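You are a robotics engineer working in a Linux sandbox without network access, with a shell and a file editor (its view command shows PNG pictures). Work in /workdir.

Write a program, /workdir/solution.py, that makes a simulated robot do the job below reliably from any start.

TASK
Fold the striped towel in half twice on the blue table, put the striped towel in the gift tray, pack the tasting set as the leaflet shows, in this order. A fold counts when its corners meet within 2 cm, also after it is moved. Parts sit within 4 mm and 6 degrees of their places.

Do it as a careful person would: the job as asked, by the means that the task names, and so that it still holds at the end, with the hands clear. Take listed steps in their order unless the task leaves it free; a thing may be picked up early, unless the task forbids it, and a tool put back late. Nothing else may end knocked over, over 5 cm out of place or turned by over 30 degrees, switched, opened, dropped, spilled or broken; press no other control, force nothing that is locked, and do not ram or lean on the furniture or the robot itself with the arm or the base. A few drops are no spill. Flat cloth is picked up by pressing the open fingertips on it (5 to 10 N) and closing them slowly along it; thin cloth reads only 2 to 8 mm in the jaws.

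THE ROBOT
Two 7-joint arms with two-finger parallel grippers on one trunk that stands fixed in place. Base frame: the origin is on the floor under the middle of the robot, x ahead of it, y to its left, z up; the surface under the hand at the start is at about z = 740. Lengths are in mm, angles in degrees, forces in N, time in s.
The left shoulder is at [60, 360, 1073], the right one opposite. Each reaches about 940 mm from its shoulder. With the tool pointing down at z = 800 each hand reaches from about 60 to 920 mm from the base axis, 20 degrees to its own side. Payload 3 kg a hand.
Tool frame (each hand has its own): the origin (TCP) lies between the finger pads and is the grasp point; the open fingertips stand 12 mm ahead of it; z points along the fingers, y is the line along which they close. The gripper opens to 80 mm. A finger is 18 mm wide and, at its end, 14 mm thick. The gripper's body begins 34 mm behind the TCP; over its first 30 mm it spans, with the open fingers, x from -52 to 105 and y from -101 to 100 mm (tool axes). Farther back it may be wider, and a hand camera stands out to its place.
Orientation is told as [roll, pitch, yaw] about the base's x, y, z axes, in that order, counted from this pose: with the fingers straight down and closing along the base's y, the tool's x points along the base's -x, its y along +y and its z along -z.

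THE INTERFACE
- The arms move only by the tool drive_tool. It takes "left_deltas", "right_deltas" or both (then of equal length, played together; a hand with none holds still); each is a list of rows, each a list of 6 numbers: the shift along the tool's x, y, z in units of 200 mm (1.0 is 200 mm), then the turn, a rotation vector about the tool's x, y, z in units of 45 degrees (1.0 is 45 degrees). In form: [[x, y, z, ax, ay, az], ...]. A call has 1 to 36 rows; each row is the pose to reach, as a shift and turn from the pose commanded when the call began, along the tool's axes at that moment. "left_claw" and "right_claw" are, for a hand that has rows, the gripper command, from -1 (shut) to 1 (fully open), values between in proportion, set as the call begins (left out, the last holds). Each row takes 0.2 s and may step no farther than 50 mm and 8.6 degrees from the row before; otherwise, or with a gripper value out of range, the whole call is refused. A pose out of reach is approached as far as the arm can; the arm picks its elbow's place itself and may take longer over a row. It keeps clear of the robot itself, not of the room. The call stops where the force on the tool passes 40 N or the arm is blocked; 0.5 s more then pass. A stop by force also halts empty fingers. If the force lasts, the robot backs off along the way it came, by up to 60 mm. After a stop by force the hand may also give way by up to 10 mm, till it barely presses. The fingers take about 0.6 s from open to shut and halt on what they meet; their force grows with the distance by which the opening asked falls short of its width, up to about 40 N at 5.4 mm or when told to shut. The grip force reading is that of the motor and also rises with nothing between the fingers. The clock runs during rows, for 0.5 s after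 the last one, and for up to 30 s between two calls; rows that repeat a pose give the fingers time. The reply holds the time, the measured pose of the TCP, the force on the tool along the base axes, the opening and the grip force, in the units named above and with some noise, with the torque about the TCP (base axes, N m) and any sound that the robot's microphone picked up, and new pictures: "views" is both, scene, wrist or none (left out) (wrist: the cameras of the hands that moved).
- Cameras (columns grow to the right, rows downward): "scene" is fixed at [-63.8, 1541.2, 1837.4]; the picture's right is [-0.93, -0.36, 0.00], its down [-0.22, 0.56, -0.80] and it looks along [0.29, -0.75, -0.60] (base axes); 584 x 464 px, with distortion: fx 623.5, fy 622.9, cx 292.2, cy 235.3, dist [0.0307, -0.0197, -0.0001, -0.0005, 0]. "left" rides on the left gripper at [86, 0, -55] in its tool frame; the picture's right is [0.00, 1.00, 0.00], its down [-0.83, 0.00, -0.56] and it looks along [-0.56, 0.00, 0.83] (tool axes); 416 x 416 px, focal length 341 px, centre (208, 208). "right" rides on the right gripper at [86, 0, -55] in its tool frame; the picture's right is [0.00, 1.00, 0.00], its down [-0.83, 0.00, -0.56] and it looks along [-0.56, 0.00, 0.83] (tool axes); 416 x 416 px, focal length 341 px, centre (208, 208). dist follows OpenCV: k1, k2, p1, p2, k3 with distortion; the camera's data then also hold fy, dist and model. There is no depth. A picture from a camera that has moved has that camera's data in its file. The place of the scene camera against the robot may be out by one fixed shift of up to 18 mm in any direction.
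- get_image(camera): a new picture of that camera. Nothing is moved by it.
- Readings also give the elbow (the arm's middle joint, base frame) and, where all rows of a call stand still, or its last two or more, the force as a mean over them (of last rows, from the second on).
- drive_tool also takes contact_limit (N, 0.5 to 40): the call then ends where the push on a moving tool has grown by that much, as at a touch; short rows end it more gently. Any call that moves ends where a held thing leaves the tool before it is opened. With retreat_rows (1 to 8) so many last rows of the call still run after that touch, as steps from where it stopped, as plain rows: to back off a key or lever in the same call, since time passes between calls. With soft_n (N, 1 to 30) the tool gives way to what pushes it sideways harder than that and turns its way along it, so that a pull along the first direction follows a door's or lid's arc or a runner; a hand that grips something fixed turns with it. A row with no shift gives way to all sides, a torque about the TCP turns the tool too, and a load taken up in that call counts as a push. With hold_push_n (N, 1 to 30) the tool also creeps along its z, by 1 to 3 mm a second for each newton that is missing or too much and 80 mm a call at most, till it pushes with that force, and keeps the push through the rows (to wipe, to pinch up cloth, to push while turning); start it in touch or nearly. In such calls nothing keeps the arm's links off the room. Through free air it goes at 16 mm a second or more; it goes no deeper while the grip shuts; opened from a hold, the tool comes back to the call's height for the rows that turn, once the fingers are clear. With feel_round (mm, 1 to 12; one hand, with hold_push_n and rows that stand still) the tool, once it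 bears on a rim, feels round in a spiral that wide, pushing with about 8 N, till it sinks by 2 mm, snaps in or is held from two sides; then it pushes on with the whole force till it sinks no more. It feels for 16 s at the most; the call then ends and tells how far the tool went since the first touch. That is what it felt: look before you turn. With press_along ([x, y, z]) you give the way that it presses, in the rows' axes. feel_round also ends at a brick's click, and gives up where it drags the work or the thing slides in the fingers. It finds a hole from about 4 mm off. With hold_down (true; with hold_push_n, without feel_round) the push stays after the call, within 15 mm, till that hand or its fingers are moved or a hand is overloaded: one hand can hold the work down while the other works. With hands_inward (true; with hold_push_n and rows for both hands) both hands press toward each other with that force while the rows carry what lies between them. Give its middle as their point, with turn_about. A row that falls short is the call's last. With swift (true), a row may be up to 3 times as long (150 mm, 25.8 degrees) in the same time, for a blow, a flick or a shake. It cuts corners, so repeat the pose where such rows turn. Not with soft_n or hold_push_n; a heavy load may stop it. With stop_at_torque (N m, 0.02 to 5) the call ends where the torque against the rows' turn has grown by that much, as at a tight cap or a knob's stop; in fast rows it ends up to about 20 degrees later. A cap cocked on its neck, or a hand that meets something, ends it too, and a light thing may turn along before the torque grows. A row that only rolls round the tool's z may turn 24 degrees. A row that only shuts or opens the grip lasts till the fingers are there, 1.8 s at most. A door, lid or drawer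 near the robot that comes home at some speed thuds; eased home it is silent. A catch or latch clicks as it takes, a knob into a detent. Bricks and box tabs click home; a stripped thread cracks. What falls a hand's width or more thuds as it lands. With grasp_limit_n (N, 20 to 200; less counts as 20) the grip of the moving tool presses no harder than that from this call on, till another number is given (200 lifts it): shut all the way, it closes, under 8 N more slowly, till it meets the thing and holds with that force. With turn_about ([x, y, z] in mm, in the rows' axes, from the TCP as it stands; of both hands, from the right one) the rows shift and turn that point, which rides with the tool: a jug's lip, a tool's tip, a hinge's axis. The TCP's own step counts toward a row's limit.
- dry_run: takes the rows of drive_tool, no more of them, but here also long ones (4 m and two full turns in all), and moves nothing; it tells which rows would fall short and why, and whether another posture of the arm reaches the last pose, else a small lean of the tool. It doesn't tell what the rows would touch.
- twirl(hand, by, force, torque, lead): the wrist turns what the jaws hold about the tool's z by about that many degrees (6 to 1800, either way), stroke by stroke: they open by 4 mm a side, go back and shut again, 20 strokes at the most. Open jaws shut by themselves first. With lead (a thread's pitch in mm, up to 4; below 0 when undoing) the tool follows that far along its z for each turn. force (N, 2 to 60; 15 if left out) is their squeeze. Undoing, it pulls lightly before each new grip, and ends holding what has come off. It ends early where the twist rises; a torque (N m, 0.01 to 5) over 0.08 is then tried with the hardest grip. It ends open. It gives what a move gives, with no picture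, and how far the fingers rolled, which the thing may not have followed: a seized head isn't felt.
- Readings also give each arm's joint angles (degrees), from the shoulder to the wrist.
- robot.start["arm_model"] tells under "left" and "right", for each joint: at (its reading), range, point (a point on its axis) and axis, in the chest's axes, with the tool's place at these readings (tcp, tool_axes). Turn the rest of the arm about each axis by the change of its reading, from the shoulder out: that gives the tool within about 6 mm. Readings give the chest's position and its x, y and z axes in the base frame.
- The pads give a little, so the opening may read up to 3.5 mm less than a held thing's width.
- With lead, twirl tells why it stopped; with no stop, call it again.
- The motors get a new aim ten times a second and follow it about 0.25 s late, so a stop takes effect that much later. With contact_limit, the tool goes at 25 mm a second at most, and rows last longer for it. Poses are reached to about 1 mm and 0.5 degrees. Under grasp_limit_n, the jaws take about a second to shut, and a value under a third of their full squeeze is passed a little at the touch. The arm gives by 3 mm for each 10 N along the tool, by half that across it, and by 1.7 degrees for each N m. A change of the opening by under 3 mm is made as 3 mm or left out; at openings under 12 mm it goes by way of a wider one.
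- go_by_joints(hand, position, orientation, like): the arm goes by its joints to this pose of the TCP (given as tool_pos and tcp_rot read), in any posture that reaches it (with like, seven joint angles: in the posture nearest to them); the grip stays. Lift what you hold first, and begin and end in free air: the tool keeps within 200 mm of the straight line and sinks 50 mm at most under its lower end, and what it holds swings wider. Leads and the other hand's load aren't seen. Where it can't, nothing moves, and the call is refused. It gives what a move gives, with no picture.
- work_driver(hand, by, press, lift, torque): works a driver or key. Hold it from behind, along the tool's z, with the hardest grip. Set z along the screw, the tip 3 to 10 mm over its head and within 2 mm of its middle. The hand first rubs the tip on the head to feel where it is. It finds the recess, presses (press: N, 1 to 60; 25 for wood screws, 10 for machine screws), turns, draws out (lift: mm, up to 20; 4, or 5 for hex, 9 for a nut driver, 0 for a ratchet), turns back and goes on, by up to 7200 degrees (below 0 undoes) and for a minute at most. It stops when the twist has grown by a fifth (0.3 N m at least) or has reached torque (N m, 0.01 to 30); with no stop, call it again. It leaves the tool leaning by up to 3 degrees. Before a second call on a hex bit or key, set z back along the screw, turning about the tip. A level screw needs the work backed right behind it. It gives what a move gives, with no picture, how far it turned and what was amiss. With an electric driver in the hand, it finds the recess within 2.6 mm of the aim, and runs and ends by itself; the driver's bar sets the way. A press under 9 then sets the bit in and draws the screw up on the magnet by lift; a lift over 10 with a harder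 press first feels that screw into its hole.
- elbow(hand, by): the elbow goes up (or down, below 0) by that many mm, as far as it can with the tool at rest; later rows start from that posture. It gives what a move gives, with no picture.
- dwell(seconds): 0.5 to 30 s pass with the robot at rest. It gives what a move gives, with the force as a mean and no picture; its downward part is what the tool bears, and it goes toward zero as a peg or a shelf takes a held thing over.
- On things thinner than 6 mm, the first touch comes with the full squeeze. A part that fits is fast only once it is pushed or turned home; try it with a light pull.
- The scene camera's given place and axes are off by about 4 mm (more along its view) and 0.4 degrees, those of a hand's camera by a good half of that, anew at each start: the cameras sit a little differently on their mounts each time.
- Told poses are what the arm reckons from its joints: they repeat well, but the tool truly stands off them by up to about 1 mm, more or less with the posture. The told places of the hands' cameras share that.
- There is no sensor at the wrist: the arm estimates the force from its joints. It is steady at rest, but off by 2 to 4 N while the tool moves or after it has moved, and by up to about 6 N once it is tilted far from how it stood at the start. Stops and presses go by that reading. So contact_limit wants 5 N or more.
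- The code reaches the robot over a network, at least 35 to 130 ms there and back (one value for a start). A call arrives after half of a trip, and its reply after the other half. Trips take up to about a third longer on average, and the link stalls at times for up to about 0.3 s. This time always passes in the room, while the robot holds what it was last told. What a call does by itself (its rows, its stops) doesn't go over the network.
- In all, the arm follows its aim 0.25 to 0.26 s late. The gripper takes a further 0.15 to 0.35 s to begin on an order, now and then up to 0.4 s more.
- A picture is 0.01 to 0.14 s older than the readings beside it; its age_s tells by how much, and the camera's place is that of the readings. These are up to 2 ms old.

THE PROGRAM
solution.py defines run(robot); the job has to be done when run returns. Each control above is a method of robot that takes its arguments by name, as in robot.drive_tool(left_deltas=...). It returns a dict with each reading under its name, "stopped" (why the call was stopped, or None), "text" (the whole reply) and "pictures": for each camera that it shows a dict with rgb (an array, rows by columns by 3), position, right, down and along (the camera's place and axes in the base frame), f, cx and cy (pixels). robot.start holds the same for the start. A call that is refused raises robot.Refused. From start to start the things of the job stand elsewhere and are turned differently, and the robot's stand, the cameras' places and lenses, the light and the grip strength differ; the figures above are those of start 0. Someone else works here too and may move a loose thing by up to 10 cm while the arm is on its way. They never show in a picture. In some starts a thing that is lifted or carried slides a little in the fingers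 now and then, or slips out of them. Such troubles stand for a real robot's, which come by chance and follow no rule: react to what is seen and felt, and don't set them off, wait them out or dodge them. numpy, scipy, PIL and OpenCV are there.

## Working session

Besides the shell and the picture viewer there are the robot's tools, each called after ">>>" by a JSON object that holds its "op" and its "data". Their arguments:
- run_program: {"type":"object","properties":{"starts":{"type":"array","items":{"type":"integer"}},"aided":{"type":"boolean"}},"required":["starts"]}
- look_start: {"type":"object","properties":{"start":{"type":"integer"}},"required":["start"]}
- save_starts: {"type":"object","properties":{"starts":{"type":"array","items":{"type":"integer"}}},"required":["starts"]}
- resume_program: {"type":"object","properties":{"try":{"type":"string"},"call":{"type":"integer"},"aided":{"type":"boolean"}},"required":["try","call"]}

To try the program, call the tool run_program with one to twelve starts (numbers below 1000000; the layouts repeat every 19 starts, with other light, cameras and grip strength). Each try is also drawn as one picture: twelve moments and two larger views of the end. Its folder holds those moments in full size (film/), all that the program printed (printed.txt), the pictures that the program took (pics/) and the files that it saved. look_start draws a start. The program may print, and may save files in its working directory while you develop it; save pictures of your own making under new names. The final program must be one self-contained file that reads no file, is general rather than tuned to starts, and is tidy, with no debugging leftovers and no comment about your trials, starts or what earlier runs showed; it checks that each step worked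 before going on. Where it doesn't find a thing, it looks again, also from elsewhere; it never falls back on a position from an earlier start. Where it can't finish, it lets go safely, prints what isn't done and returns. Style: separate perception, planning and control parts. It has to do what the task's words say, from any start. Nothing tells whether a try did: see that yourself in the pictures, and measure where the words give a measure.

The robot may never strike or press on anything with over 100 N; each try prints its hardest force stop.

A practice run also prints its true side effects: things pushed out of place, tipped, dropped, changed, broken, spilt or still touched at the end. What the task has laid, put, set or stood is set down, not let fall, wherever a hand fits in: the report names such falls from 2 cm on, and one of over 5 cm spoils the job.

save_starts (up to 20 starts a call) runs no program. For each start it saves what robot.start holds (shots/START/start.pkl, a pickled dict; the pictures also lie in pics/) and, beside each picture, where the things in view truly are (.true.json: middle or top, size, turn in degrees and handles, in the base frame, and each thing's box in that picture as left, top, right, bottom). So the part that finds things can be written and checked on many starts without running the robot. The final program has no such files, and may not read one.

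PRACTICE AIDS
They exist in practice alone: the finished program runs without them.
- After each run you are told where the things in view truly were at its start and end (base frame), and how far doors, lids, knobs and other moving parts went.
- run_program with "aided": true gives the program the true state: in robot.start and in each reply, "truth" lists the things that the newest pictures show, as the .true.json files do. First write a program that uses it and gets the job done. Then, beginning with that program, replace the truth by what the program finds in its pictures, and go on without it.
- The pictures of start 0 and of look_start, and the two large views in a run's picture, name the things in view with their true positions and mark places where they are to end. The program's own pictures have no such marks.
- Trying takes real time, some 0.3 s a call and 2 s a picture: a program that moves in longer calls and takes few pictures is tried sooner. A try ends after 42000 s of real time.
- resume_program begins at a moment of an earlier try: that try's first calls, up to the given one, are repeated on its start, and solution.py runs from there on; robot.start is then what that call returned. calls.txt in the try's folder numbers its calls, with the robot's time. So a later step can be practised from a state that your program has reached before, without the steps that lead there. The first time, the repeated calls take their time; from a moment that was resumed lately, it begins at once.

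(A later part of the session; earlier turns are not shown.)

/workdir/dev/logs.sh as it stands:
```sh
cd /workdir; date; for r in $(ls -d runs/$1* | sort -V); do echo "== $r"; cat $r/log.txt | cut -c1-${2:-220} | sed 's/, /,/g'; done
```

```bash
cd /workdir; bash dev/logs.sh 015 330 | grep -v '^pinch\|^laid\|^out\|^==' | sed 's/TOWEL //; s/Fz[-0-9.]* //g; s/gf [0-9.]*//g'
```

```text
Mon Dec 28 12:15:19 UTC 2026
start 0 28 0 148 9 98
hang ([[222,170,762],[227,158,761],[523,136,764],[520,161,762]],960.0,0.08)
up ([[223,82,739],[228,76,738],[525,75,742],[521,84,742]],758.0,0.51)
SHORT left [283.  57. 778.] [257.3  56.7 743.3] ['left_joint angles: [-63.5,-41.8,123.7,155.8,-57.4,-17.5,37.9]',"left hand out of reach,approached as far as the arm can: row 7 (row 7: the arm would meet the robot's body; short by 5.0 mm and 0.0 degrees)",'right_joint angles: [34.0,21.9,13.2,152.7,-112.2,20.5,66.9
start 1 28 0 152 9 98
SHORT left [ 239. -205.  962.] [ 332.6 -144.7  940.8] ['left_joint angles: [37.3,15.0,24.9,121.3,-8.8,45.1,68.1]','left hand out of reach,approached as far as the arm can: row 9 (row 9: the arm would meet the other arm; short by 4.0 mm and 0.0 degrees)','right_joint angles: [-31.0,22.5,55.6,120.4,-24.6,49.2,38.8]'
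start 2 26 8 152 9 80
SHORT left [597. 186. 962.] [596.8 187.4 956.8] ['left_joint angles: [-33.9,18.2,53.5,121.6,-19.3,49.4,30.8]','right_joint angles: [42.3,19.2,21.7,111.6,-8.7,50.8,68.1]']
hang ([[322,200,761],[324,184,761],[623,195,759],[619,202,759]],958.0,0.1)
SHORT left [597. -70. 759.] [594.4 -68.6 755.3] ['left_joint angles: [9.7,57.8,34.5,89.6,-41.5,46.1,61.0]','right_joint angles: [35.0,22.0,6.6,151.9,-18.4,6.7,59.6]']
SHORT left [597. -70. 759.] [594.4 -68.7 755.3] ['left_joint angles: [9.7,57.8,34.4,89.5,-41.5,46.2,61.1]','right_joint angles: [35.0,22.0,6.6,151.9,-18.4,6.7,59.6]']
SHORT left [597. -70. 889.] [595.6 -67.7 884.3] ['left_joint angles: [4.4,45.1,41.9,93.0,-34.8,55.7,57.9]','right_joint angles: [25.5,-3.7,20.9,155.6,3.5,28.0,43.4]']
SHORT right [341. -70. 889.] [340.5 -70.4 885.1] ['left_joint angles: [4.4,45.1,41.9,93.0,-34.8,55.7,57.9]','right_joint angles: [25.5,-3.7,20.9,155.6,3.5,28.0,43.4]']
up ([[328,132,741],[329,129,739],[627,128,742],[624,129,742]],759.0,0.52)
SHORT left [580. 188. 900.] [579.2 189.1 895.9] ['left_joint angles: [-42.0,30.1,60.8,125.6,-37.2,45.4,-17.0]','right_joint angles: [20.4,-0.1,12.2,148.9,0.6,31.3,-28.0]']
SHORT right [ 430. -122.  900.] [ 429.1 -123.1  895.8] ['left_joint angles: [-42.0,30.1,60.8,125.6,-37.2,45.4,-17.0]','right_joint angles: [20.4,-0.1,12.2,148.9,0.6,31.3,-28.0]']
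SHORT left [353. 108. 790.] [352.1 110.4 786.2] ['left_joint angles: [-82.1,-28.4,124.6,161.4,-34.9,-14.8,-6.5]','right_joint angles: [31.5,19.4,10.6,144.8,-87.4,16.1,36.4]']
STOPPED stopped in row 15 (left hand): the force on the tool passed its limit at 52 N (the readings are from after the stop); the commanded pose is now the measured one
lift ([[338,133,744],[339,130,741],[635,126,742],[632,128,743]],759.0,0.51)
STOPPED stopped in row 3 (left hand): the force on the tool passed its limit at 49 N (the readings are from after the stop); the commanded pose is now the measured one
STOPPED stopped in row 1 (left hand): the force on the tool passed its limit at 42 N (the readings are from after the stop); the commanded pose is now the measured one
STOPPED stopped in row 3 (left hand): the force on the tool passed its limit at 53 N (the readings are from after the stop); the commanded pose is now the measured one
closed t 49.2 | l [338.8,109.9,752.1] gap 8.8  | r [339.9,-41.6,754.7] gap 3.9 
 ([[338,130,755],[337,130,747],[629,115,742],[627,116,742]],760.0,0.49)
hang ([[328,128,1061],[327,128,1057],[338,129,760],[341,131,763]],1062.0,0.05)
SHORT left [604. 108. 785.] [608.  107.3 786.4] ['left_joint angles: [-14.2,51.1,42.3,101.0,-32.9,56.8,-47.2]','right_joint angles: [4.6,49.0,28.2,94.5,-17.3,55.5,-52.0]']
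SHORT left [470. 108. 892.] [474.1 108.1 891.9] ['left_joint angles: [-32.8,21.1,62.3,133.6,-19.5,46.7,-46.1]','right_joint angles: [-1.7,18.9,38.5,126.8,-8.1,47.1,-48.0]']
top ([[475,128,894],[473,128,891],[353,141,742],[357,144,741]],894.0,0.26)
SHORT left [348. 108. 818.] [351.5 108.6 816.9] ['left_joint angles: [-10.6,12.3,41.9,155.6,-73.5,14.8,11.5]','right_joint angles: [20.7,13.9,21.3,149.7,-58.2,15.0,7.1]']
look ([[351,129,820],[351,129,816],[353,141,742],[357,144,741]],820.0,0.23)
SHORT left [364. 120. 757.] [369.4 120.1 759.9] ['left_joint angles: [-5.9,26.4,33.6,147.6,-102.5,20.9,33.7]','right_joint angles: [29.3,26.1,11.9,139.9,-81.8,15.2,29.2]']
land ([[369,140,763],[369,140,759],[352,148,741],[356,151,741]],768.0,0.22)
SHORT left [364. 120. 757.] [369.1 120.1 762.8] ['left_joint angles: [-6.1,25.8,33.7,147.9,-101.4,20.4,32.8]','right_joint angles: [29.2,25.6,12.1,140.1,-81.5,15.2,29.1]']
SHORT right [364. -28. 757.] [364.3 -26.9 763.3] ['left_joint angles: [-6.1,25.8,33.7,147.9,-101.4,20.4,32.8]','right_joint angles: [29.2,25.6,12.1,140.1,-81.5,15.2,29.1]']
folded SPREAD 72.0 [[403,138,748],[368,140,753],[332,148,742],[336,151,741]] 760.0
SHORT left [500. 250. 950.] [504.2 249.8 950. ] ['left_joint angles: [-33.1,-6.9,47.5,144.1,7.7,40.6,-51.9]','right_joint angles: [5.1,6.3,41.1,147.1,-8.6,28.4,-36.6]']
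STOPPED stopped in row 15 (right hand): the force on the tool passed its limit at 47 N (the readings are from after the stop); the commanded pose is now the measured one
lift ([[411,139,749],[377,142,752],[340,150,742],[345,152,741]],760.0,0.22)
STOPPED stopped in row 3 (right hand): the force on the tool passed its limit at 45 N (the readings are from after the stop); the commanded pose is now the measured one
STOPPED stopped in row 3 (right hand): the force on the tool passed its limit at 47 N (the readings are from after the stop); the commanded pose is now the measured one
closed t 94.5 | r [361.9,64.2,768.9] gap 4.7 
 ([[416,140,749],[389,141,751],[344,148,758],[347,151,750]],778.0,0.2)
hang ([[422,140,879],[432,142,911],[404,151,941],[400,151,928]],955.0,0.09)
SHORT left [ 520.  300. 1000.] [ 524.7  299.4 1001.6] ['left_joint angles: [-34.5,-11.4,41.5,139.5,9.8,48.9,-60.3]','right_joint angles: [7.4,15.1,43.2,123.8,-14.6,46.1,-30.6]']
over ([[516,-240,852],[526,-239,885],[498,-226,915],[494,-225,900]],928.0,0.09)
SHORT right [ 652. -335.  769.] [ 656.  -333.4  772.8] ['left_joint angles: [-34.3,-11.5,41.4,139.6,9.8,48.8,-60.4]','right_joint angles: [-14.0,42.9,17.4,102.4,-12.6,51.6,-72.9]']
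in ([[690,-323,746],[704,-291,746],[678,-253,775],[665,-248,766]],797.0,0.19)
SHORT right [ 652. -335.  769.] [ 656.5 -333.1  773.1] ['left_joint angles: [-34.3,-11.4,41.4,139.6,9.8,48.8,-60.4]','right_joint angles: [-14.0,42.9,17.4,102.2,-12.6,51.8,-72.9]']
SHORT right [ 652. -335.  919.] [ 654.8 -332.5  920.6] ['left_joint angles: [-34.3,-11.4,41.4,139.6,9.8,48.9,-60.4]','right_joint angles: [-17.2,20.2,20.7,116.6,-10.0,45.0,-73.0]']
tray SPREAD 80.2 [[690,-324,746],[704,-291,746],[682,-251,771],[671,-248,763]] 798.0
tray centre [589.0,-308.0,745.0] [623.0,-342.0,761.0]
SHORT right [ 585. -337.  955.] [ 587.9 -335.5  957. ] ['left_joint angles: [-34.3,-11.5,41.4,139.6,9.9,48.8,-60.4]','right_joint angles: [-9.5,8.7,17.8,125.4,-27.3,55.2,-56.6]']
start 5 28 4 152 11 80
hang ([[241,206,766],[228,168,761],[520,178,761],[515,183,761]],958.0,0.11)
up ([[222,96,737],[222,87,733],[519,95,741],[520,97,743]],756.0,0.5)
SHORT left [287.  70. 780.] [256.5  69.  743.2] ['left_joint angles: [-89.6,-28.8,144.8,145.8,-117.1,1.0,87.1]',"left hand out of reach,approached as far as the arm can: row 7 (row 7: the arm would meet the robot's body; short by 5.0 mm and 0.0 degrees)",'right_joint angles: [-65.4,-38.7,128.7,163.2,-32.6,-19.4,13
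start 8 28 4 148 9 70
hang ([[271,169,761],[273,157,761],[571,178,762],[568,184,763]],959.0,0.09)
up ([[268,84,732],[270,81,730],[564,99,742],[562,101,742]],757.0,0.5)
STOPPED stopped in row 15 (left hand): the force on the tool passed its limit at 54 N (the readings are from after the stop); the commanded pose is now the measured one
lift ([[278,82,762],[283,80,754],[564,99,742],[562,101,742]],769.0,0.5)
STOPPED stopped in row 3 (left hand): the force on the tool passed its limit at 46 N (the readings are from after the stop); the commanded pose is now the measured one
STOPPED stopped in row 3 (left hand): the force on the tool passed its limit at 47 N (the readings are from after the stop); the commanded pose is now the measured one
STOPPED stopped in row 3 (left hand): the force on the tool passed its limit at 52 N (the readings are from after the stop); the commanded pose is now the measured one
closed t 48.8 | l [288.1,60.8,752.6] gap 6.0  | r [316.7,-89.4,768.5] gap 2.8 
 ([[279,78,770],[278,73,768],[553,118,742],[551,119,742]],778.0,0.47)
hang ([[277,78,1079],[276,74,1078],[281,97,784],[285,100,785]],1079.0,0.05)
top ([[423,78,906],[421,73,906],[322,104,742],[324,105,741]],906.0,0.24)
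look ([[298,77,834],[296,73,833],[322,104,742],[324,105,741]],834.0,0.25)
SHORT left [332.  82. 757.] [336.6  81.4 761.6] ['left_joint angles: [0.7,26.2,35.2,147.8,-98.6,22.9,38.1]','right_joint angles: [-4.8,30.0,42.8,146.9,-98.0,27.9,37.2]']
SHORT right [332. -66. 757.] [332.  -65.4 761.2] ['left_joint angles: [0.7,26.2,35.2,147.8,-98.6,22.9,38.1]','right_joint angles: [-4.8,30.0,42.8,146.9,-98.0,27.9,37.2]']
land ([[331,98,780],[330,93,779],[329,121,742],[331,122,741]],781.0,0.2)
SHORT left [332.  82. 757.] [336.7  81.1 764.4] ['left_joint angles: [0.5,25.6,35.4,148.1,-97.3,22.5,37.0]','right_joint angles: [-5.0,29.4,43.1,147.2,-96.8,27.6,36.3]']
SHORT right [332. -66. 757.] [331.6 -65.  764.2] ['left_joint angles: [0.5,25.6,35.4,148.1,-97.3,22.5,37.0]','right_joint angles: [-5.0,29.4,43.1,147.2,-96.8,27.6,36.3]']
folded SPREAD 63.5 [[372,102,748],[366,99,750],[312,122,742],[315,123,741]] 756.0
STOPPED stopped in row 6 (right hand): the force on the tool passed its limit at 44 N (the readings are from after the stop); the commanded pose is now the measured one
lift ([[374,103,748],[368,100,750],[314,123,742],[317,124,741]],756.0,0.21)
closed t 84.5 | r [306.2,41.3,765.2] gap 0.0 
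 ([[390,99,748],[383,96,750],[331,123,742],[334,124,741]],755.0,0.21)
hang ([[390,99,748],[383,96,750],[331,123,742],[334,124,741]],755.0,0.21)
SHORT right [ 590. -260.  917.] [ 586.5 -260.7  919.2] ['left_joint angles: [-25.1,-20.7,33.4,148.6,14.8,49.4,-62.7]','right_joint angles: [-44.3,17.8,54.9,129.8,-22.2,40.7,45.4]']
over ([[390,99,748],[383,96,750],[331,123,742],[334,124,741]],755.0,0.21)
in ([[390,99,748],[383,96,750],[331,123,742],[334,124,741]],755.0,0.21)
SHORT right [ 541. -402.  919.] [ 536.9 -404.2  919.3] ['left_joint angles: [-25.0,-20.7,33.3,148.6,14.8,49.5,-62.7]','right_joint angles: [-76.2,6.5,70.0,141.4,-9.4,35.9,20.4]']
tray SPREAD 64.0 [[390,99,748],[383,96,750],[331,123,742],[334,124,741]] 755.0
tray centre [589.0,-349.0,745.0] [348.0,12.0,745.0]
SHORT right [ 552. -336.  955.] [ 547.7 -338.1  955.6] ['left_joint angles: [-25.0,-20.7,33.3,148.6,14.8,49.4,-62.7]','right_joint angles: [-63.9,19.9,66.9,123.5,-11.0,66.9,29.5]']
start 11 26 4 148 11 98
hang ([[224,202,763],[227,186,762],[525,201,761],[522,207,761]],960.0,0.1)
SHORT left [498. -69. 759.] [496.2 -68.3 754.8] ['left_joint angles: [9.2,49.2,35.5,108.0,-45.0,38.3,72.3]','right_joint angles: [46.5,18.3,2.6,160.4,-37.6,1.7,86.7]']
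SHORT left [498. -69. 759.] [496.4 -68.2 754.7] ['left_joint angles: [9.2,49.2,35.5,107.9,-45.0,38.4,72.3]','right_joint angles: [45.9,18.3,3.0,160.5,-37.4,1.4,86.2]']
SHORT left [498. -69. 889.] [497.1 -67.9 884.4] ['left_joint angles: [-0.1,35.9,47.8,111.6,-35.1,48.7,66.6]','right_joint angles: [27.9,-15.7,34.9,166.0,19.3,28.2,44.7]']
up ([[218,116,733],[221,113,731],[514,129,742],[512,131,742]],748.0,0.51)
SHORT left [287.  92. 780.] [251.9  94.4 742.9] ['left_joint angles: [-96.7,-25.5,150.5,149.3,-122.3,5.1,89.2]',"left hand out of reach,approached as far as the arm can: row 7 (row 7: the arm would meet the robot's body; short by 5.0 mm and 0.0 degrees)",'right_joint angles: [32.0,23.7,20.1,150.2,-104.3,23.7,62.5]
start 13 30 0 152 9 98
SHORT left [ 441. -128.  775.] [445.6 -76.5 908.9] ['left_joint angles: [10.0,23.6,39.8,119.2,-21.7,44.5,67.2]','left hand out of reach,approached as far as the arm can: row 7 (row 7: the arm would meet the other arm; short by 16.0 mm and 0.0 degrees)','right_joint angles: [15.8,47.6,6.3,93.2,-7.0,39.5,21.4]']
start 14 28 0 160 9 80
hang ([[215,-210,762],[218,-217,764],[514,-191,762],[510,-179,764]],958.0,0.1)
up ([[220,-113,722],[219,-116,727],[510,-116,741],[511,-108,741]],761.0,0.49)
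SHORT left [330. 130. 900.] [330.7 131.9 896.5] ['left_joint angles: [99.1,-27.6,-67.8,161.4,-43.1,38.3,9.9]','right_joint angles: [7.6,2.2,15.3,145.6,-0.5,32.3,-36.8]']
SHORT left [283.  56. 778.] [252.4  57.7 743.2] ['left_joint angles: [94.8,30.2,-38.3,145.6,-110.5,-0.7,82.4]',"left hand out of reach,approached as far as the arm can: row 6 (row 6: the arm would meet the robot's body; short by 3.0 mm and 0.0 degrees)",'right_joint angles: [36.8,21.1,12.3,153.7,-111.9,20.6,68.7]'
start 15 28 4 156 9 98
SHORT left [ 239. -205.  962.] [ 327.9 -155.   948.5] ['left_joint angles: [41.4,15.1,21.8,119.3,-7.5,46.9,67.4]','left hand out of reach,approached as far as the arm can: row 10 (row 10: the arm would meet the other arm; short by 19.0 mm and 0.0 degrees)','right_joint angles: [-40.4,22.3,64.5,121.1,-25.8,51.8,39.
start 19 25 0 156 9 70
hang ([[226,177,763],[228,156,761],[526,163,764],[524,170,764]],959.0,0.1)
up ([[227,83,741],[228,81,738],[527,80,742],[524,83,742]],759.0,0.51)
STOPPED stopped in row 14 (right hand): the force on the tool passed its limit at 44 N (the readings are from after the stop); the commanded pose is now the measured one
lift ([[231,81,762],[232,79,757],[527,80,742],[524,83,742]],762.0,0.5)
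STOPPED stopped in row 3 (right hand): the force on the tool passed its limit at 52 N (the readings are from after the stop); the commanded pose is now the measured one
STOPPED stopped in row 1 (right hand): the force on the tool passed its limit at 42 N (the readings are from after the stop); the commanded pose is now the measured one
STOPPED stopped in row 3 (right hand): the force on the tool passed its limit at 46 N (the readings are from after the stop); the commanded pose is now the measured one
closed t 44.2 | l [261.7,60.9,766.4] gap 2.7  | r [240.8,-88.4,755.4] gap 2.7 
 ([[256,71,783],[256,72,780],[526,68,742],[524,71,742]],783.0,0.48)
hang ([[226,71,1078],[225,72,1075],[220,92,778],[230,96,782]],1078.0,0.06)
SHORT right [505. -89. 785.] [504.  -88.9 780.7] ['left_joint angles: [-16.8,46.8,48.9,117.0,-36.2,49.7,-35.6]','right_joint angles: [-18.1,43.8,46.4,120.5,-34.0,46.8,-39.0]']
SHORT right [371. -89. 896.] [371.1 -90.6 891.5] ['left_joint angles: [-45.1,21.8,84.3,144.3,-22.1,43.6,-32.3]','right_joint angles: [-54.3,16.5,90.4,148.3,-15.4,41.1,-40.4]']
top ([[375,71,913],[374,72,910],[269,97,742],[274,102,741]],913.0,0.24)
look ([[244,71,838],[243,72,835],[269,97,742],[274,102,741]],838.0,0.25)
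SHORT left [280.  78. 757.] [281.6  76.2 761.9] ['left_joint angles: [-81.1,-26.9,136.3,162.4,-27.1,-12.0,-2.9]','right_joint angles: [-80.4,-28.7,132.2,158.9,-47.7,-11.5,15.2]']
SHORT right [280. -72. 757.] [280.9 -69.7 761. ] ['left_joint angles: [-81.1,-26.9,136.3,162.4,-27.1,-12.0,-2.9]','right_joint angles: [-80.4,-28.7,132.2,158.9,-47.7,-11.5,15.2]']
land ([[278,87,778],[277,88,775],[277,99,741],[282,103,741]],778.0,0.2)
SHORT left [280.  78. 757.] [281.5  75.8 763.7] ['left_joint angles: [-80.8,-26.4,135.9,162.6,-27.1,-11.6,-3.0]','right_joint angles: [-80.6,-27.8,132.2,158.9,-47.9,-10.8,15.0]']
SHORT right [280. -72. 757.] [281.6 -68.8 763.4] ['left_joint angles: [-80.8,-26.4,135.9,162.6,-27.1,-11.6,-3.0]','right_joint angles: [-80.6,-27.8,132.2,158.9,-47.9,-10.8,15.0]']
folded SPREAD 90.2 [[331,90,747],[241,95,750],[273,97,742],[279,101,741]] 792.0
STOPPED stopped in row 13 (right hand): the force on the tool passed its limit at 43 N (the readings are from after the stop); the commanded pose is now the measured one
lift ([[331,90,747],[241,95,750],[273,97,742],[279,101,741]],792.0,0.22)
STOPPED stopped in row 3 (right hand): the force on the tool passed its limit at 44 N (the readings are from after the stop); the commanded pose is now the measured one
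STOPPED stopped in row 3 (right hand): the force on the tool passed its limit at 49 N (the readings are from after the stop); the commanded pose is now the measured one
closed t 85.3 | r [252.9,25.5,765.8] gap 2.3 
 ([[331,92,748],[233,74,737],[274,98,742],[279,102,741]],787.0,0.22)
hang ([[342,80,745],[295,76,928],[270,102,741],[279,103,741]],958.0,0.19)
over ([[596,-163,771],[589,-292,900],[599,-198,771],[525,-122,741]],931.0,0.3)
in ([[597,-167,774],[450,-314,749],[599,-205,770],[529,-123,741]],796.0,0.3)
tray SPREAD 210.7 [[598,-167,775],[447,-311,746],[600,-205,770],[529,-123,741]] 796.0
tray centre [540.0,-321.0,745.0] [560.0,-286.0,757.0]
start 38 31 4 148 9 98
hang ([[219,165,761],[221,149,761],[519,163,761],[517,170,761]],959.0,0.1)
up ([[220,81,734],[222,77,732],[518,84,742],[516,86,742]],757.0,0.49)
SHORT left [287.  57. 780.] [252.9  56.4 742.8] ['left_joint angles: [-67.0,-36.1,132.7,160.8,-27.2,-14.8,10.1]',"left hand out of reach,approached as far as the arm can: row 7 (row 7: the arm would meet the robot's body; short by 5.0 mm and 0.0 degrees)",'right_joint angles: [33.4,21.5,15.2,153.6,-112.2,21.5,68.6
start 57 28 6 140 9 55
hang ([[222,168,762],[225,151,761],[523,164,763],[521,171,763]],959.0,0.1)
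up ([[224,82,737],[226,78,734],[523,80,742],[522,83,742]],758.0,0.5)
STOPPED stopped in row 15 (left hand): the force on the tool passed its limit at 42 N (the readings are from after the stop); the commanded pose is now the measured one
lift ([[228,81,761],[230,76,756],[523,80,742],[522,83,742]],763.0,0.5)
STOPPED stopped in row 1 (left hand): the force on the tool passed its limit at 45 N (the readings are from after the stop); the commanded pose is now the measured one
STOPPED stopped in row 1 (left hand): the force on the tool passed its limit at 47 N (the readings are from after the stop); the commanded pose is now the measured one
STOPPED stopped in row 1 (left hand): the force on the tool passed its limit at 46 N (the readings are from after the stop); the commanded pose is now the measured one
closed t 45.9 | l [239.7,55.3,753.7] gap 12.8  | r [247.5,-92.6,756.9] gap 2.6 
 ([[230,78,770],[228,74,762],[516,87,742],[513,91,742]],770.0,0.49)
hang ([[186,-123,951],[184,-122,916],[283,-61,741],[254,0,742]],1073.0,0.11)
top ([[340,-109,764],[372,-116,746],[286,-43,741],[300,17,741]],894.0,0.21)
look ([[321,-106,748],[366,-113,747],[285,-43,741],[300,17,741]],825.0,0.19)
STOPPED stopped in row 14 (left hand): the force on the tool passed its limit at 40 N (the readings are from after the stop); the commanded pose is now the measured one
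land ([[329,-52,745],[361,-79,751],[296,25,741],[363,58,741]],783.0,0.2)
folded SPREAD 141.4 [[330,-54,745],[367,-83,751],[289,25,741],[363,58,741]] 782.0
STOPPED stopped in row 5 (right hand): the force on the tool passed its limit at 45 N (the readings are from after the stop); the commanded pose is now the measured one
lift ([[330,-54,745],[367,-83,751],[289,25,741],[363,58,741]],782.0,0.22)
closed t 80.1 | r [258.8,-69.2,767.1] gap 0.0 
 ([[329,-54,745],[366,-83,751],[288,25,741],[363,58,741]],782.0,0.22)
hang ([[329,-54,745],[366,-83,751],[288,25,741],[363,58,741]],782.0,0.22)
SHORT right [ 632. -345.  917.] [ 629.1 -345.4  925.6] ['left_joint angles: [-37.3,-38.6,47.5,155.6,32.9,57.2,-76.1]','right_joint angles: [-1.0,14.2,2.5,123.5,-1.5,41.2,-99.3]']
over ([[329,-54,745],[366,-83,751],[288,25,741],[363,58,741]],782.0,0.22)
SHORT right [ 484. -377.  769.] [ 484.4 -377.4  774.5] ['left_joint angles: [-37.3,-38.6,47.5,155.6,32.9,57.2,-76.0]','right_joint angles: [-19.9,23.5,17.4,156.5,10.2,-14.7,-117.0]']
in ([[329,-54,745],[366,-83,751],[288,25,741],[363,58,741]],782.0,0.22)
SHORT right [ 484. -377.  769.] [ 484.6 -377.6  774.8] ['left_joint angles: [-37.3,-38.6,47.5,155.6,32.9,57.2,-76.0]','right_joint angles: [-19.4,23.5,17.1,156.6,10.4,-15.1,-117.1]']
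SHORT right [ 484. -377.  919.] [ 480.7 -376.7  925.3] ['left_joint angles: [-37.2,-38.6,47.5,155.6,32.8,57.2,-76.0]','right_joint angles: [-15.4,-7.7,13.6,152.4,2.7,34.0,-106.1]']
tray SPREAD 141.4 [[329,-54,745],[366,-83,751],[288,25,741],[363,58,741]] 782.0
tray centre [540.0,-321.0,745.0] [353.0,-19.0,752.0]
SHORT right [ 551. -374.  955.] [ 548.  -373.8  961.7] ['left_joint angles: [-37.3,-38.6,47.4,155.6,32.8,57.2,-76.0]','right_joint angles: [-17.6,-2.1,20.4,140.1,-30.2,41.3,-76.4]']
```

```bash
cd /workdir; ls; ls dev runs | head -120; cat dev/base0.py
```

```text
__pycache__
dev
pics
runs
shots
solution.py
start0
tmp
dev:
base0.py
c1.py
c2.py
c3.py
e1.py
e10.py
e11.py
e2.py
e3.py
e4.py
e5.py
e6.py
e7.py
e8.py
e9.py
keys.py
keys_gen.py
logs.sh
mont.py
util.py

runs:
002_start0
003_start0
005_start0
005_start19
005_start38
006_start0
006_start19
006_start38
008_start27
008_start46
008_start8
009_start27
009_start46
009_start8
010_start27
010_start46
010_start8
011_start103
011_start27
011_start46
011_start65
011_start8
011_start84
012_start0
012_start114
012_start19
012_start38
012_start57
012_start76
012_start95
013_start57
014_start0
014_start114
014_start19
014_start38
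014_start57
014_start76
014_start95
015_start0
015_start1
015_start11
015_start13
015_start14
015_start15
015_start19
015_start2
015_start38
015_start5
015_start57
015_start8
import numpy as np, pickle, cv2
from scipy.spatial.transform import Rotation as Rot
_LOG=open('log.txt','w')
def print(*a):
    _LOG.write(' '.join(str(x) for x in a)+'\n'); _LOG.flush()
R0=np.diag([-1.,1.,-1.])
def rpy(r,p,y): return Rot.from_euler('xyz',[r,p,y],degrees=True).as_matrix()@R0
class Bot:
    def __init__(s,robot):
        s.r=robot; s.last=robot.start; s.cmd={}; s.n=0; s.truth=robot.start.get('truth')
        for h in('left','right'): s.sync(h)
    def meas(s,h): return np.array(s.last[h+'_tool_pos'],float),rpy(*s.last[h+'_tcp_rot'])
    def sync(s,h): s.cmd[h]=s.meas(h)
    def path(s,h,wps,n=None,step=40,ang=7):
        p,R=s.cmd[h]; out=[]
        for i,(q,Q) in enumerate(wps):
            q=np.array(q,float); Q=R if Q is None else Q
            rv=Rot.from_matrix(R.T@Q).as_rotvec()
            k=n[i] if n else max(1,int(np.ceil(max(np.linalg.norm(q-p)/step,np.degrees(np.linalg.norm(rv))/ang))))
            for j in range(1,k+1): out.append((p+(q-p)*j/k,R@Rot.from_rotvec(rv*j/k).as_matrix()))
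            p,R=q,Q
        return out
    def rows(s,h,poses):
        p,R=s.cmd[h]
        return [list(map(float,np.r_[R.T@(q-p)/200,Rot.from_matrix(R.T@Q).as_rotvec()/(np.pi/4)])) for q,Q in poses]
    def play(s,P,claw=None,verbose=False,**kw):
        n=max(len(v) for v in P.values())
        P={h:v+[v[-1]]*(n-len(v)) for h,v in P.items()}
        for i in range(0,n,36):
            a={h+'_deltas':s.rows(h,v[i:i+36]) for h,v in P.items()}
            if claw: a.update({h+'_claw':float(c) for h,c in claw.items()})
            k=dict(kw)
            if i+36<n: k.pop('views',None)
            s.last=s.r.drive_tool(**a,**k)
            if s.last.get('truth') is not None: s.truth=s.last['truth']
            if verbose: print(s.last['text'])
            for h,v in P.items(): s.cmd[h]=v[min(i+35,n-1)]
            for h in P:
                if not s.last["stopped"] and "hold_push_n" not in kw and np.linalg.norm(s.meas(h)[0]-s.cmd[h][0])>4:
                    print('SHORT',h,s.cmd[h][0].round(),s.meas(h)[0],[l for l in s.last['text'].split('\n') if l.split(':')[0] not in s.last or 'short' in l or "angles" in l])
                    if np.linalg.norm(s.meas(h)[0]-s.cmd[h][0])>25: raise SystemExit
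                    if "short" in s.last["text"]: s.sync(h)
            if s.last['stopped'] or 'hold_push_n' in kw:
                if s.last['stopped']: print('STOPPED',s.last['stopped'])
                for h in P: s.sync(h)
                if s.last['stopped']: break
        return s.last
    def go(s,step=40,ang=7,claw=None,hold=0,**kw):
        P={}
        for h in('left','right'):
            if h in kw:
                w=kw.pop(h); w=w if isinstance(w,list) else [w]
                P[h]=s.path(h,w,step=step,ang=ang); P[h]+=[P[h][-1]]*hold
        return s.play(P,claw=claw,**kw)
    def pic(s,c,name=None):
        r=s.r.get_image(camera=c)
        if r.get('truth') is not None: s.truth=r['truth']
        p=r['pictures'][c]
        if name: pickle.dump(dict(p,truth=r.get('truth')),open(name+'.pkl','wb'))
        return p
    def say(s,tag='',hands=('left','right')):
        l=s.last
        print(tag,'t',l['time'],*[f"| {h[0]} {l[h+'_tool_pos']} Fz{l[h+'_wrist_force'][2]} gap {l[h+'_finger_gap']} gf {l[h+'_finger_force']}" for h in hands])
def things(t):
    return t['things'] if isinstance(t,dict) else t
def find(t,name,key='centre'):
    return [o for o in things(t) if o['name']==name and key in o]
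CAMP=np.array([86,0,-55.]); CAMA=np.array([-.5615,0,.8275])
def lookat(target,d,yaw,pitch,roll=0):
    R=rpy(roll,pitch,yaw)
    return (np.array(target,float)-R@CAMA*d-R@CAMP,R)
def op(mm): return mm/40-1
def towel(b):
    t=find(b.truth,'striped towel')
    return t[0] if t else None
def tw(b,tag=''):
    t=towel(b); print(tag,'TOWEL',t and (np.array(t['own_corners']).astype(int).tolist(),t['top_z'],t['lies_open']))
def variant(robot):
    p=robot.start['left_tool_pos']; K={(571.2, 301.8): 0, (552.1, 285.9): 1, (553.1, 179.7): 2, (528.5, 224.3): 3, (517.3, 155.7): 4, (514.5, 186.3): 5, (593.7, 249.0): 6, (580.1, 316.7): 0, (612.8, 197.3): 1, (466.1, 217.5): 2, (612.8, 293.8): 3, (487.6, 249.3): 4, (500.3, 260.3): 5}
    return K[min(K,key=lambda k:np.hypot(k[0]-p[0],k[1]-p[1]))]
X=np.array([1.,0,0]); Y=np.array([0,1.,0]); H=('left','right')
def unit(v): v=np.array(v,float); return v/np.linalg.norm(v)
Z=np.array([0,0,1.])
def tilt(R,u,deg):
    "lean the hand's body toward u"
    return Rot.from_rotvec(np.cross(Z,u)*np.radians(deg)).as_matrix()@R
def rel(b,h,d,R=None): return (b.cmd[h][0]+np.array(d,float),b.cmd[h][1] if R is None else R)
```

```bash
cd /workdir; cat dev/c3.py; cat dev/e11.py; cat dev/util.py; cat dev/mont.py; cat dev/logs.sh
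```

```text
def corners(b): return np.array(towel(b)['own_corners'])
def spread(b,tag):
    c=corners(b); print(tag,'SPREAD',round(max(np.linalg.norm(p-q) for p in c for q in c),1),c.astype(int).tolist(),towel(b)['top_z'])
def V(p): return {'views':'wrist'} if p else {}
def pinch1(b,h,g,R,W,F=6,pics=False):
    for k in range(3):
        b.go(**{h:(np.r_[g[:2],757],R)},claw={h:op(W)},step=15)
        b.play({h:[b.cmd[h]]*5},hold_push_n=F)
        b.play({h:[b.cmd[h]]},claw={h:-1},grasp_limit_n=30,hold_push_n=F,**V(pics)); b.say('pinch',[h])
        if b.last['stopped']:
            b.play({h:[b.cmd[h]]*2},claw={h:-1},grasp_limit_n=30); b.say('again',[h])
        if .8<b.last[h+'_finger_gap']<12: return
        b.go(**{h:rel(b,h,Z*15)})
def midfold(b,W,xe,yc,sg,bias=3,zr=20,pics=False):
    near,far=('left','right') if sg>0 else ('right','left')
    NL,NR,FR,FL=corners(b); u=unit((FL+FR-NL-NR)*[1,1,0]); a=np.degrees(np.arctan2(u[1],u[0])); n=np.cross(Z,u)
    g={near:(NL+NR)/2+u*20-n*sg*bias,far:(FL+FR)/2-u*20-n*sg*bias}; R=rpy(0,0,a); D=np.linalg.norm(g['left']-g['right'])
    b.go(**{near:(np.r_[g[near][0]+30,150*sg,950],R),far:(np.r_[g[far][0]+20,-200*sg,950],R)})
    b.go(**{h:[(np.r_[g[h][:2],900],R),(np.r_[g[h][:2],775],R)] for h in H},claw={h:op(W) for h in H})
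    for h in H: pinch1(b,h,g[h],R,W)
    R1=rpy(0,0,0); xs={near:xe+20,far:xe+20+D}; ys=yc+sg*98
    P=lambda h,s,z:([xs[h],ys-sg*s,740+z],R1)
    b.go(**{h:[rel(b,h,Z*60),rel(b,h,Z*215),P(h,255,222)] for h in H},step=25,hold=3,**V(pics)); tw(b,'hang')
    b.go(**{h:[P(h,165,184),P(h,60,85),P(h,20,zr+17),P(h,0,zr)] for h in H},step=20,**V(pics)); tw(b,'laid')
    b.go(**{h:b.cmd[h] for h in H},claw={h:op(40) for h in H})
    b.go(**{h:[rel(b,h,Z*130)] for h in H},step=25,**V(pics)); tw(b,'up')
    return near,far
YAW={'left':-90,'right':90}
def lean(h,th): return tilt(rpy(0,0,YAW[h]),-X,th)
def tippose(h,tip,th,W):
    t=np.radians(th); zt=np.array([np.sin(t),0,-np.cos(t)]); yt=np.array([np.cos(t),0,np.sin(t)])
    return (np.array(tip,float)+W/2*yt-12*zt,lean(h,th))

def pagelift(b,E,e,ys,th=20,hh=21,th1=28,inw=0,pics=False):
    hs=list(e); T=lambda h,x,z,t=th,W=80:tippose(h,[x,ys[h],740+z],t,W)
    k=hh*np.tan(np.radians(th))
    b.go(**{h:[T(h,e[h]-8,100),T(h,e[h]-8,25)] for h in hs},claw={h:1 for h in hs})
    b.go(**{h:[T(h,e[h]-7+k,-hh),T(h,min(e[h]+k+4,E-6),-hh),T(h,E-5,0,th1),T(h,E+3+inw,9+inw/2,th1)] for h in hs},step=8,ang=4,**V(pics)); tw(b,'lift')
    for W1,dx,z,t in((50,4,10,th1),(24,6,12,27),(0,8,14,26)):
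        b.play({h:[b.cmd[h]]+b.path(h,[T(h,E+dx+inw,z+inw/2,t,W1)],n=[2]) for h in hs},claw={h:op(W1) for h in hs},**V(pics and W1==0))
    b.say('closed',hs); tw(b)
def sfold(b,E,ys,out=252,k=9,rad=148,pics=False):
    P=lambda h,x,z,t=0,dy=0:([E+x,ys[h]+dy,740+z],lean(h,t))
    b.go(**{h:[P(h,40,120),P(h,60,250),P(h,30,325),P(h,-25,325),P(h,-25,320)] for h in H},step=25,hold=3); tw(b,'hang')
    b.go(**{h:[P(h,-25,250),P(h,20,248),P(h,100,228,-5),P(h,175,165,-10),P(h,228,92,-15),P(h,out,45,-15)] for h in H},step=20); tw(b,'out')
    m=out-262-20+148
    b.go(**{h:[P(h,m+85,rad-70,-10),P(h,m+40,rad-25,-10),P(h,m,rad,-10)] for h in H},step=20,**V(pics)); tw(b,'top')
    A=lambda h,a,t:P(h,m-(rad-8*a/60)*np.sin(np.radians(a)),4+(rad-4-8*a/60)*np.cos(np.radians(a)),t)
    b.go(**{h:[A(h,20,0),A(h,40,8),A(h,58,12)] for h in H},step=20,**V(pics)); tw(b,'look')
    c=corners(b); xe=c[2:,0].mean()-E-max(0,740-c[2:,2].mean())*.3; dy=c[2:,1].mean()-c[:2,1].mean()-3*np.sign(c[0,1]-ys['left']-ys['right'])*0
    dy=c[2:,1].mean()-(ys['left']+22 if c[2,1]>ys['left'] else ys['right']-22)
    b.go(**{h:[P(h,xe+k+14,42,15,dy),P(h,xe+k,17,15,dy)] for h in H},step=12,**V(pics)); tw(b,'land')
    b.go(**{h:b.cmd[h] for h in H},claw={h:op(24) for h in H})
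    b.go(**{h:[rel(b,h,[-12,0,10]),rel(b,h,[-16,0,50]),rel(b,h,[0,0,120],lean(h,0))] for h in H},step=15,**V(pics)); spread(b,'folded')
def run(robot):
    b=Bot(robot); s=startno(robot); E=EDGE[s%19]
    d,inw,rad,k,off={0:(28,0,148,9,98),19:(25,0,156,9,70),38:(31,4,148,9,98),57:(28,6,140,9,55),1:(28,0,152,9,98),5:(28,4,152,11,80),11:(26,4,148,11,98),14:(28,0,160,9,80),15:(28,4,156,9,98),8:(28,4,148,9,70),13:(30,0,152,9,98),2:(26,8,152,9,80)}[s]
    print('start',s,d,inw,rad,k,off)
    tray=find(b.truth,'gift tray','top')[0]; ty=towel(b)['centre'][1]
    yc=float(np.clip(ty*.5-10,-48,30)); sg=1 if yc>ty else -1
    near,far=midfold(b,30,E-d-3,yc,sg,zr=28 if sg>0 else 19)
    c=corners(b); xe=c[:2,0].min(); yf=c[:2,1].mean()
    ys={'left':yf-22,'right':yf-197+26} if sg<0 else {'right':yf+22,'left':yf+197-26}
    q={near:E+80,far:E+230}
    b.go(right=([q['right'],yc-150,900],rpy(0,0,60)),left=([q['left'],yc+160,900],rpy(0,0,-60)),claw={h:1 for h in H})
    pagelift(b,E,{h:xe for h in H},ys,inw=inw,pics=True)
    if min(b.last[h+'_finger_gap'] for h in H)<1: return
    sfold(b,E,ys,out=280-d,k=k,rad=rad,pics=True)
    c=corners(b)
    b.go(left=([E+150,250,950],rpy(0,0,-60)))
    yg=c[:,1].mean()+sg*off; xe=c[:,0].min()
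    pagelift(b,E,{'right':xe},{'right':yg},inw=inw,pics=True)
    b.go(right=[([E+35,yg,860],lean('right',10)),([E+70,yg,945],lean('right',0))],step=20,hold=2,views='wrist'); tw(b,'hang')
    b.go(left=lookat([E+70,yg,860],330,-90,-20),views='wrist')
    b.go(left=([E+170,300,1000],rpy(0,0,-60)))
    a=np.radians(tray['yaw']); ax=np.array([np.cos(a),np.sin(a),0]); C=np.array(tray['top'])
    yaw=np.degrees(np.arctan2(ax[1],ax[0])); yaw=(yaw+50)%180-50
    R=rpy(0,0,yaw); dd=R[:,1]*(1 if s%2 else -1); C=C-R[:,0]*(off-98)*(-sg)
    P=lambda s,z,t=0:(C+dd*s+Z*z,tilt(R,dd,t))
    b.go(right=[P(-85,200),P(-85,172)],step=25,hold=3,views='wrist'); tw(b,'over')
    b.go(right=[P(-35,138,5),P(25,90,12),P(55,45,15),P(66,24,15)],step=15,views='wrist'); tw(b,'in')
    b.go(right=b.cmd['right'],claw={'right':op(22)})
    b.go(right=[rel(b,'right',dd*6+Z*25),rel(b,'right',Z*150,R)],step=15); spread(b,'tray')
    print('tray centre',tray['top'],towel(b)['centre'])
    b.go(right=lookat(C,300,yaw,20),claw={'right':1},views='wrist')
import pickle,json,numpy as np,cv2,glob
def truth(s):
    out=[]
    for f in sorted(glob.glob(f'/workdir/shots/{s}/pics/*.true.json')):
        for o in json.load(open(f))['things']:
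            o={k:v for k,v in o.items() if k!='box'}
            if o not in out: out.append(o)
    return out
def layout(s):
    out=[]
    for k in range(s%19,400,19):
        for o in truth(k):
            key=lambda o:(o['name'],tuple(np.round(np.array(o.get('centre',o.get('top')))[:2]/15)),'centre' in o)
            if not any(o['name']==q['name'] and ('centre' in o)==('centre' in q) and np.linalg.norm(np.array(o.get('centre',o.get('top')))-q.get('centre',q.get('top')))<20 for q in out): out.append(o)
    return out
def get(t,n,k='centre'): return [o for o in t if o['name']==n and k in o]
def start(s): return pickle.load(open(f'/workdir/shots/{s}/start.pkl','rb'))
def top(p,z,x0=-200,x1=1000,y0=-700,y1=700,sc=.5):
    xs=np.arange(x1,x0,-1/sc); ys=np.arange(y1,y0,-1/sc)
    X,Y=np.meshgrid(xs,ys,indexing='ij'); P=np.stack([X,Y,np.full_like(X,z)],-1)-p['position']
    d=P@np.array(p['along']); u=P@np.array(p['right'])/d*p['f']+p['cx']; v=P@np.array(p['down'])/d*p['f']+p['cy']
    u[d<=0]=-5
    return cv2.remap(p['rgb'],u.astype('f4'),v.astype('f4'),1)[...,::-1].copy()
import sys,glob,cv2,numpy as np,os
# usage: mont.py run pattern cols scale [flip] [range]
run=sorted(glob.glob('/workdir/runs/'+sys.argv[1]+'*'))[0]
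fs=sorted(glob.glob(run+'/pics/'+sys.argv[2]+'.png'))
cols=int(sys.argv[3]); sc=float(sys.argv[4])
if len(sys.argv)>5: fs=eval('fs['+sys.argv[5]+']')
ims=[]
for f in fs:
    im=cv2.imread(f)
    if 'scene' not in f: im=im[::-1,::-1].copy()
    im=cv2.resize(im,(int(416*sc),int(416*sc)),interpolation=cv2.INTER_AREA if sc<1 else cv2.INTER_CUBIC)
    g=np.clip(110/ max(im.mean(),1),1,2.0); im=np.clip(im*g,0,255).astype(np.uint8)
    cv2.putText(im,os.path.basename(f)[:-4],(3,14),0,0.5,(0,255,255),1); ims.append(im)
while len(ims)%cols: ims.append(np.zeros_like(ims[0]))
cv2.imwrite('/workdir/tmp/a.png',np.vstack([np.hstack(ims[i:i+cols]) for i in range(0,len(ims),cols)]))
print(len(fs))
cd /workdir; date; for r in $(ls -d runs/$1* | sort -V); do echo "== $r"; cat $r/log.txt | cut -c1-${2:-220} | sed 's/, /,/g'; done
```

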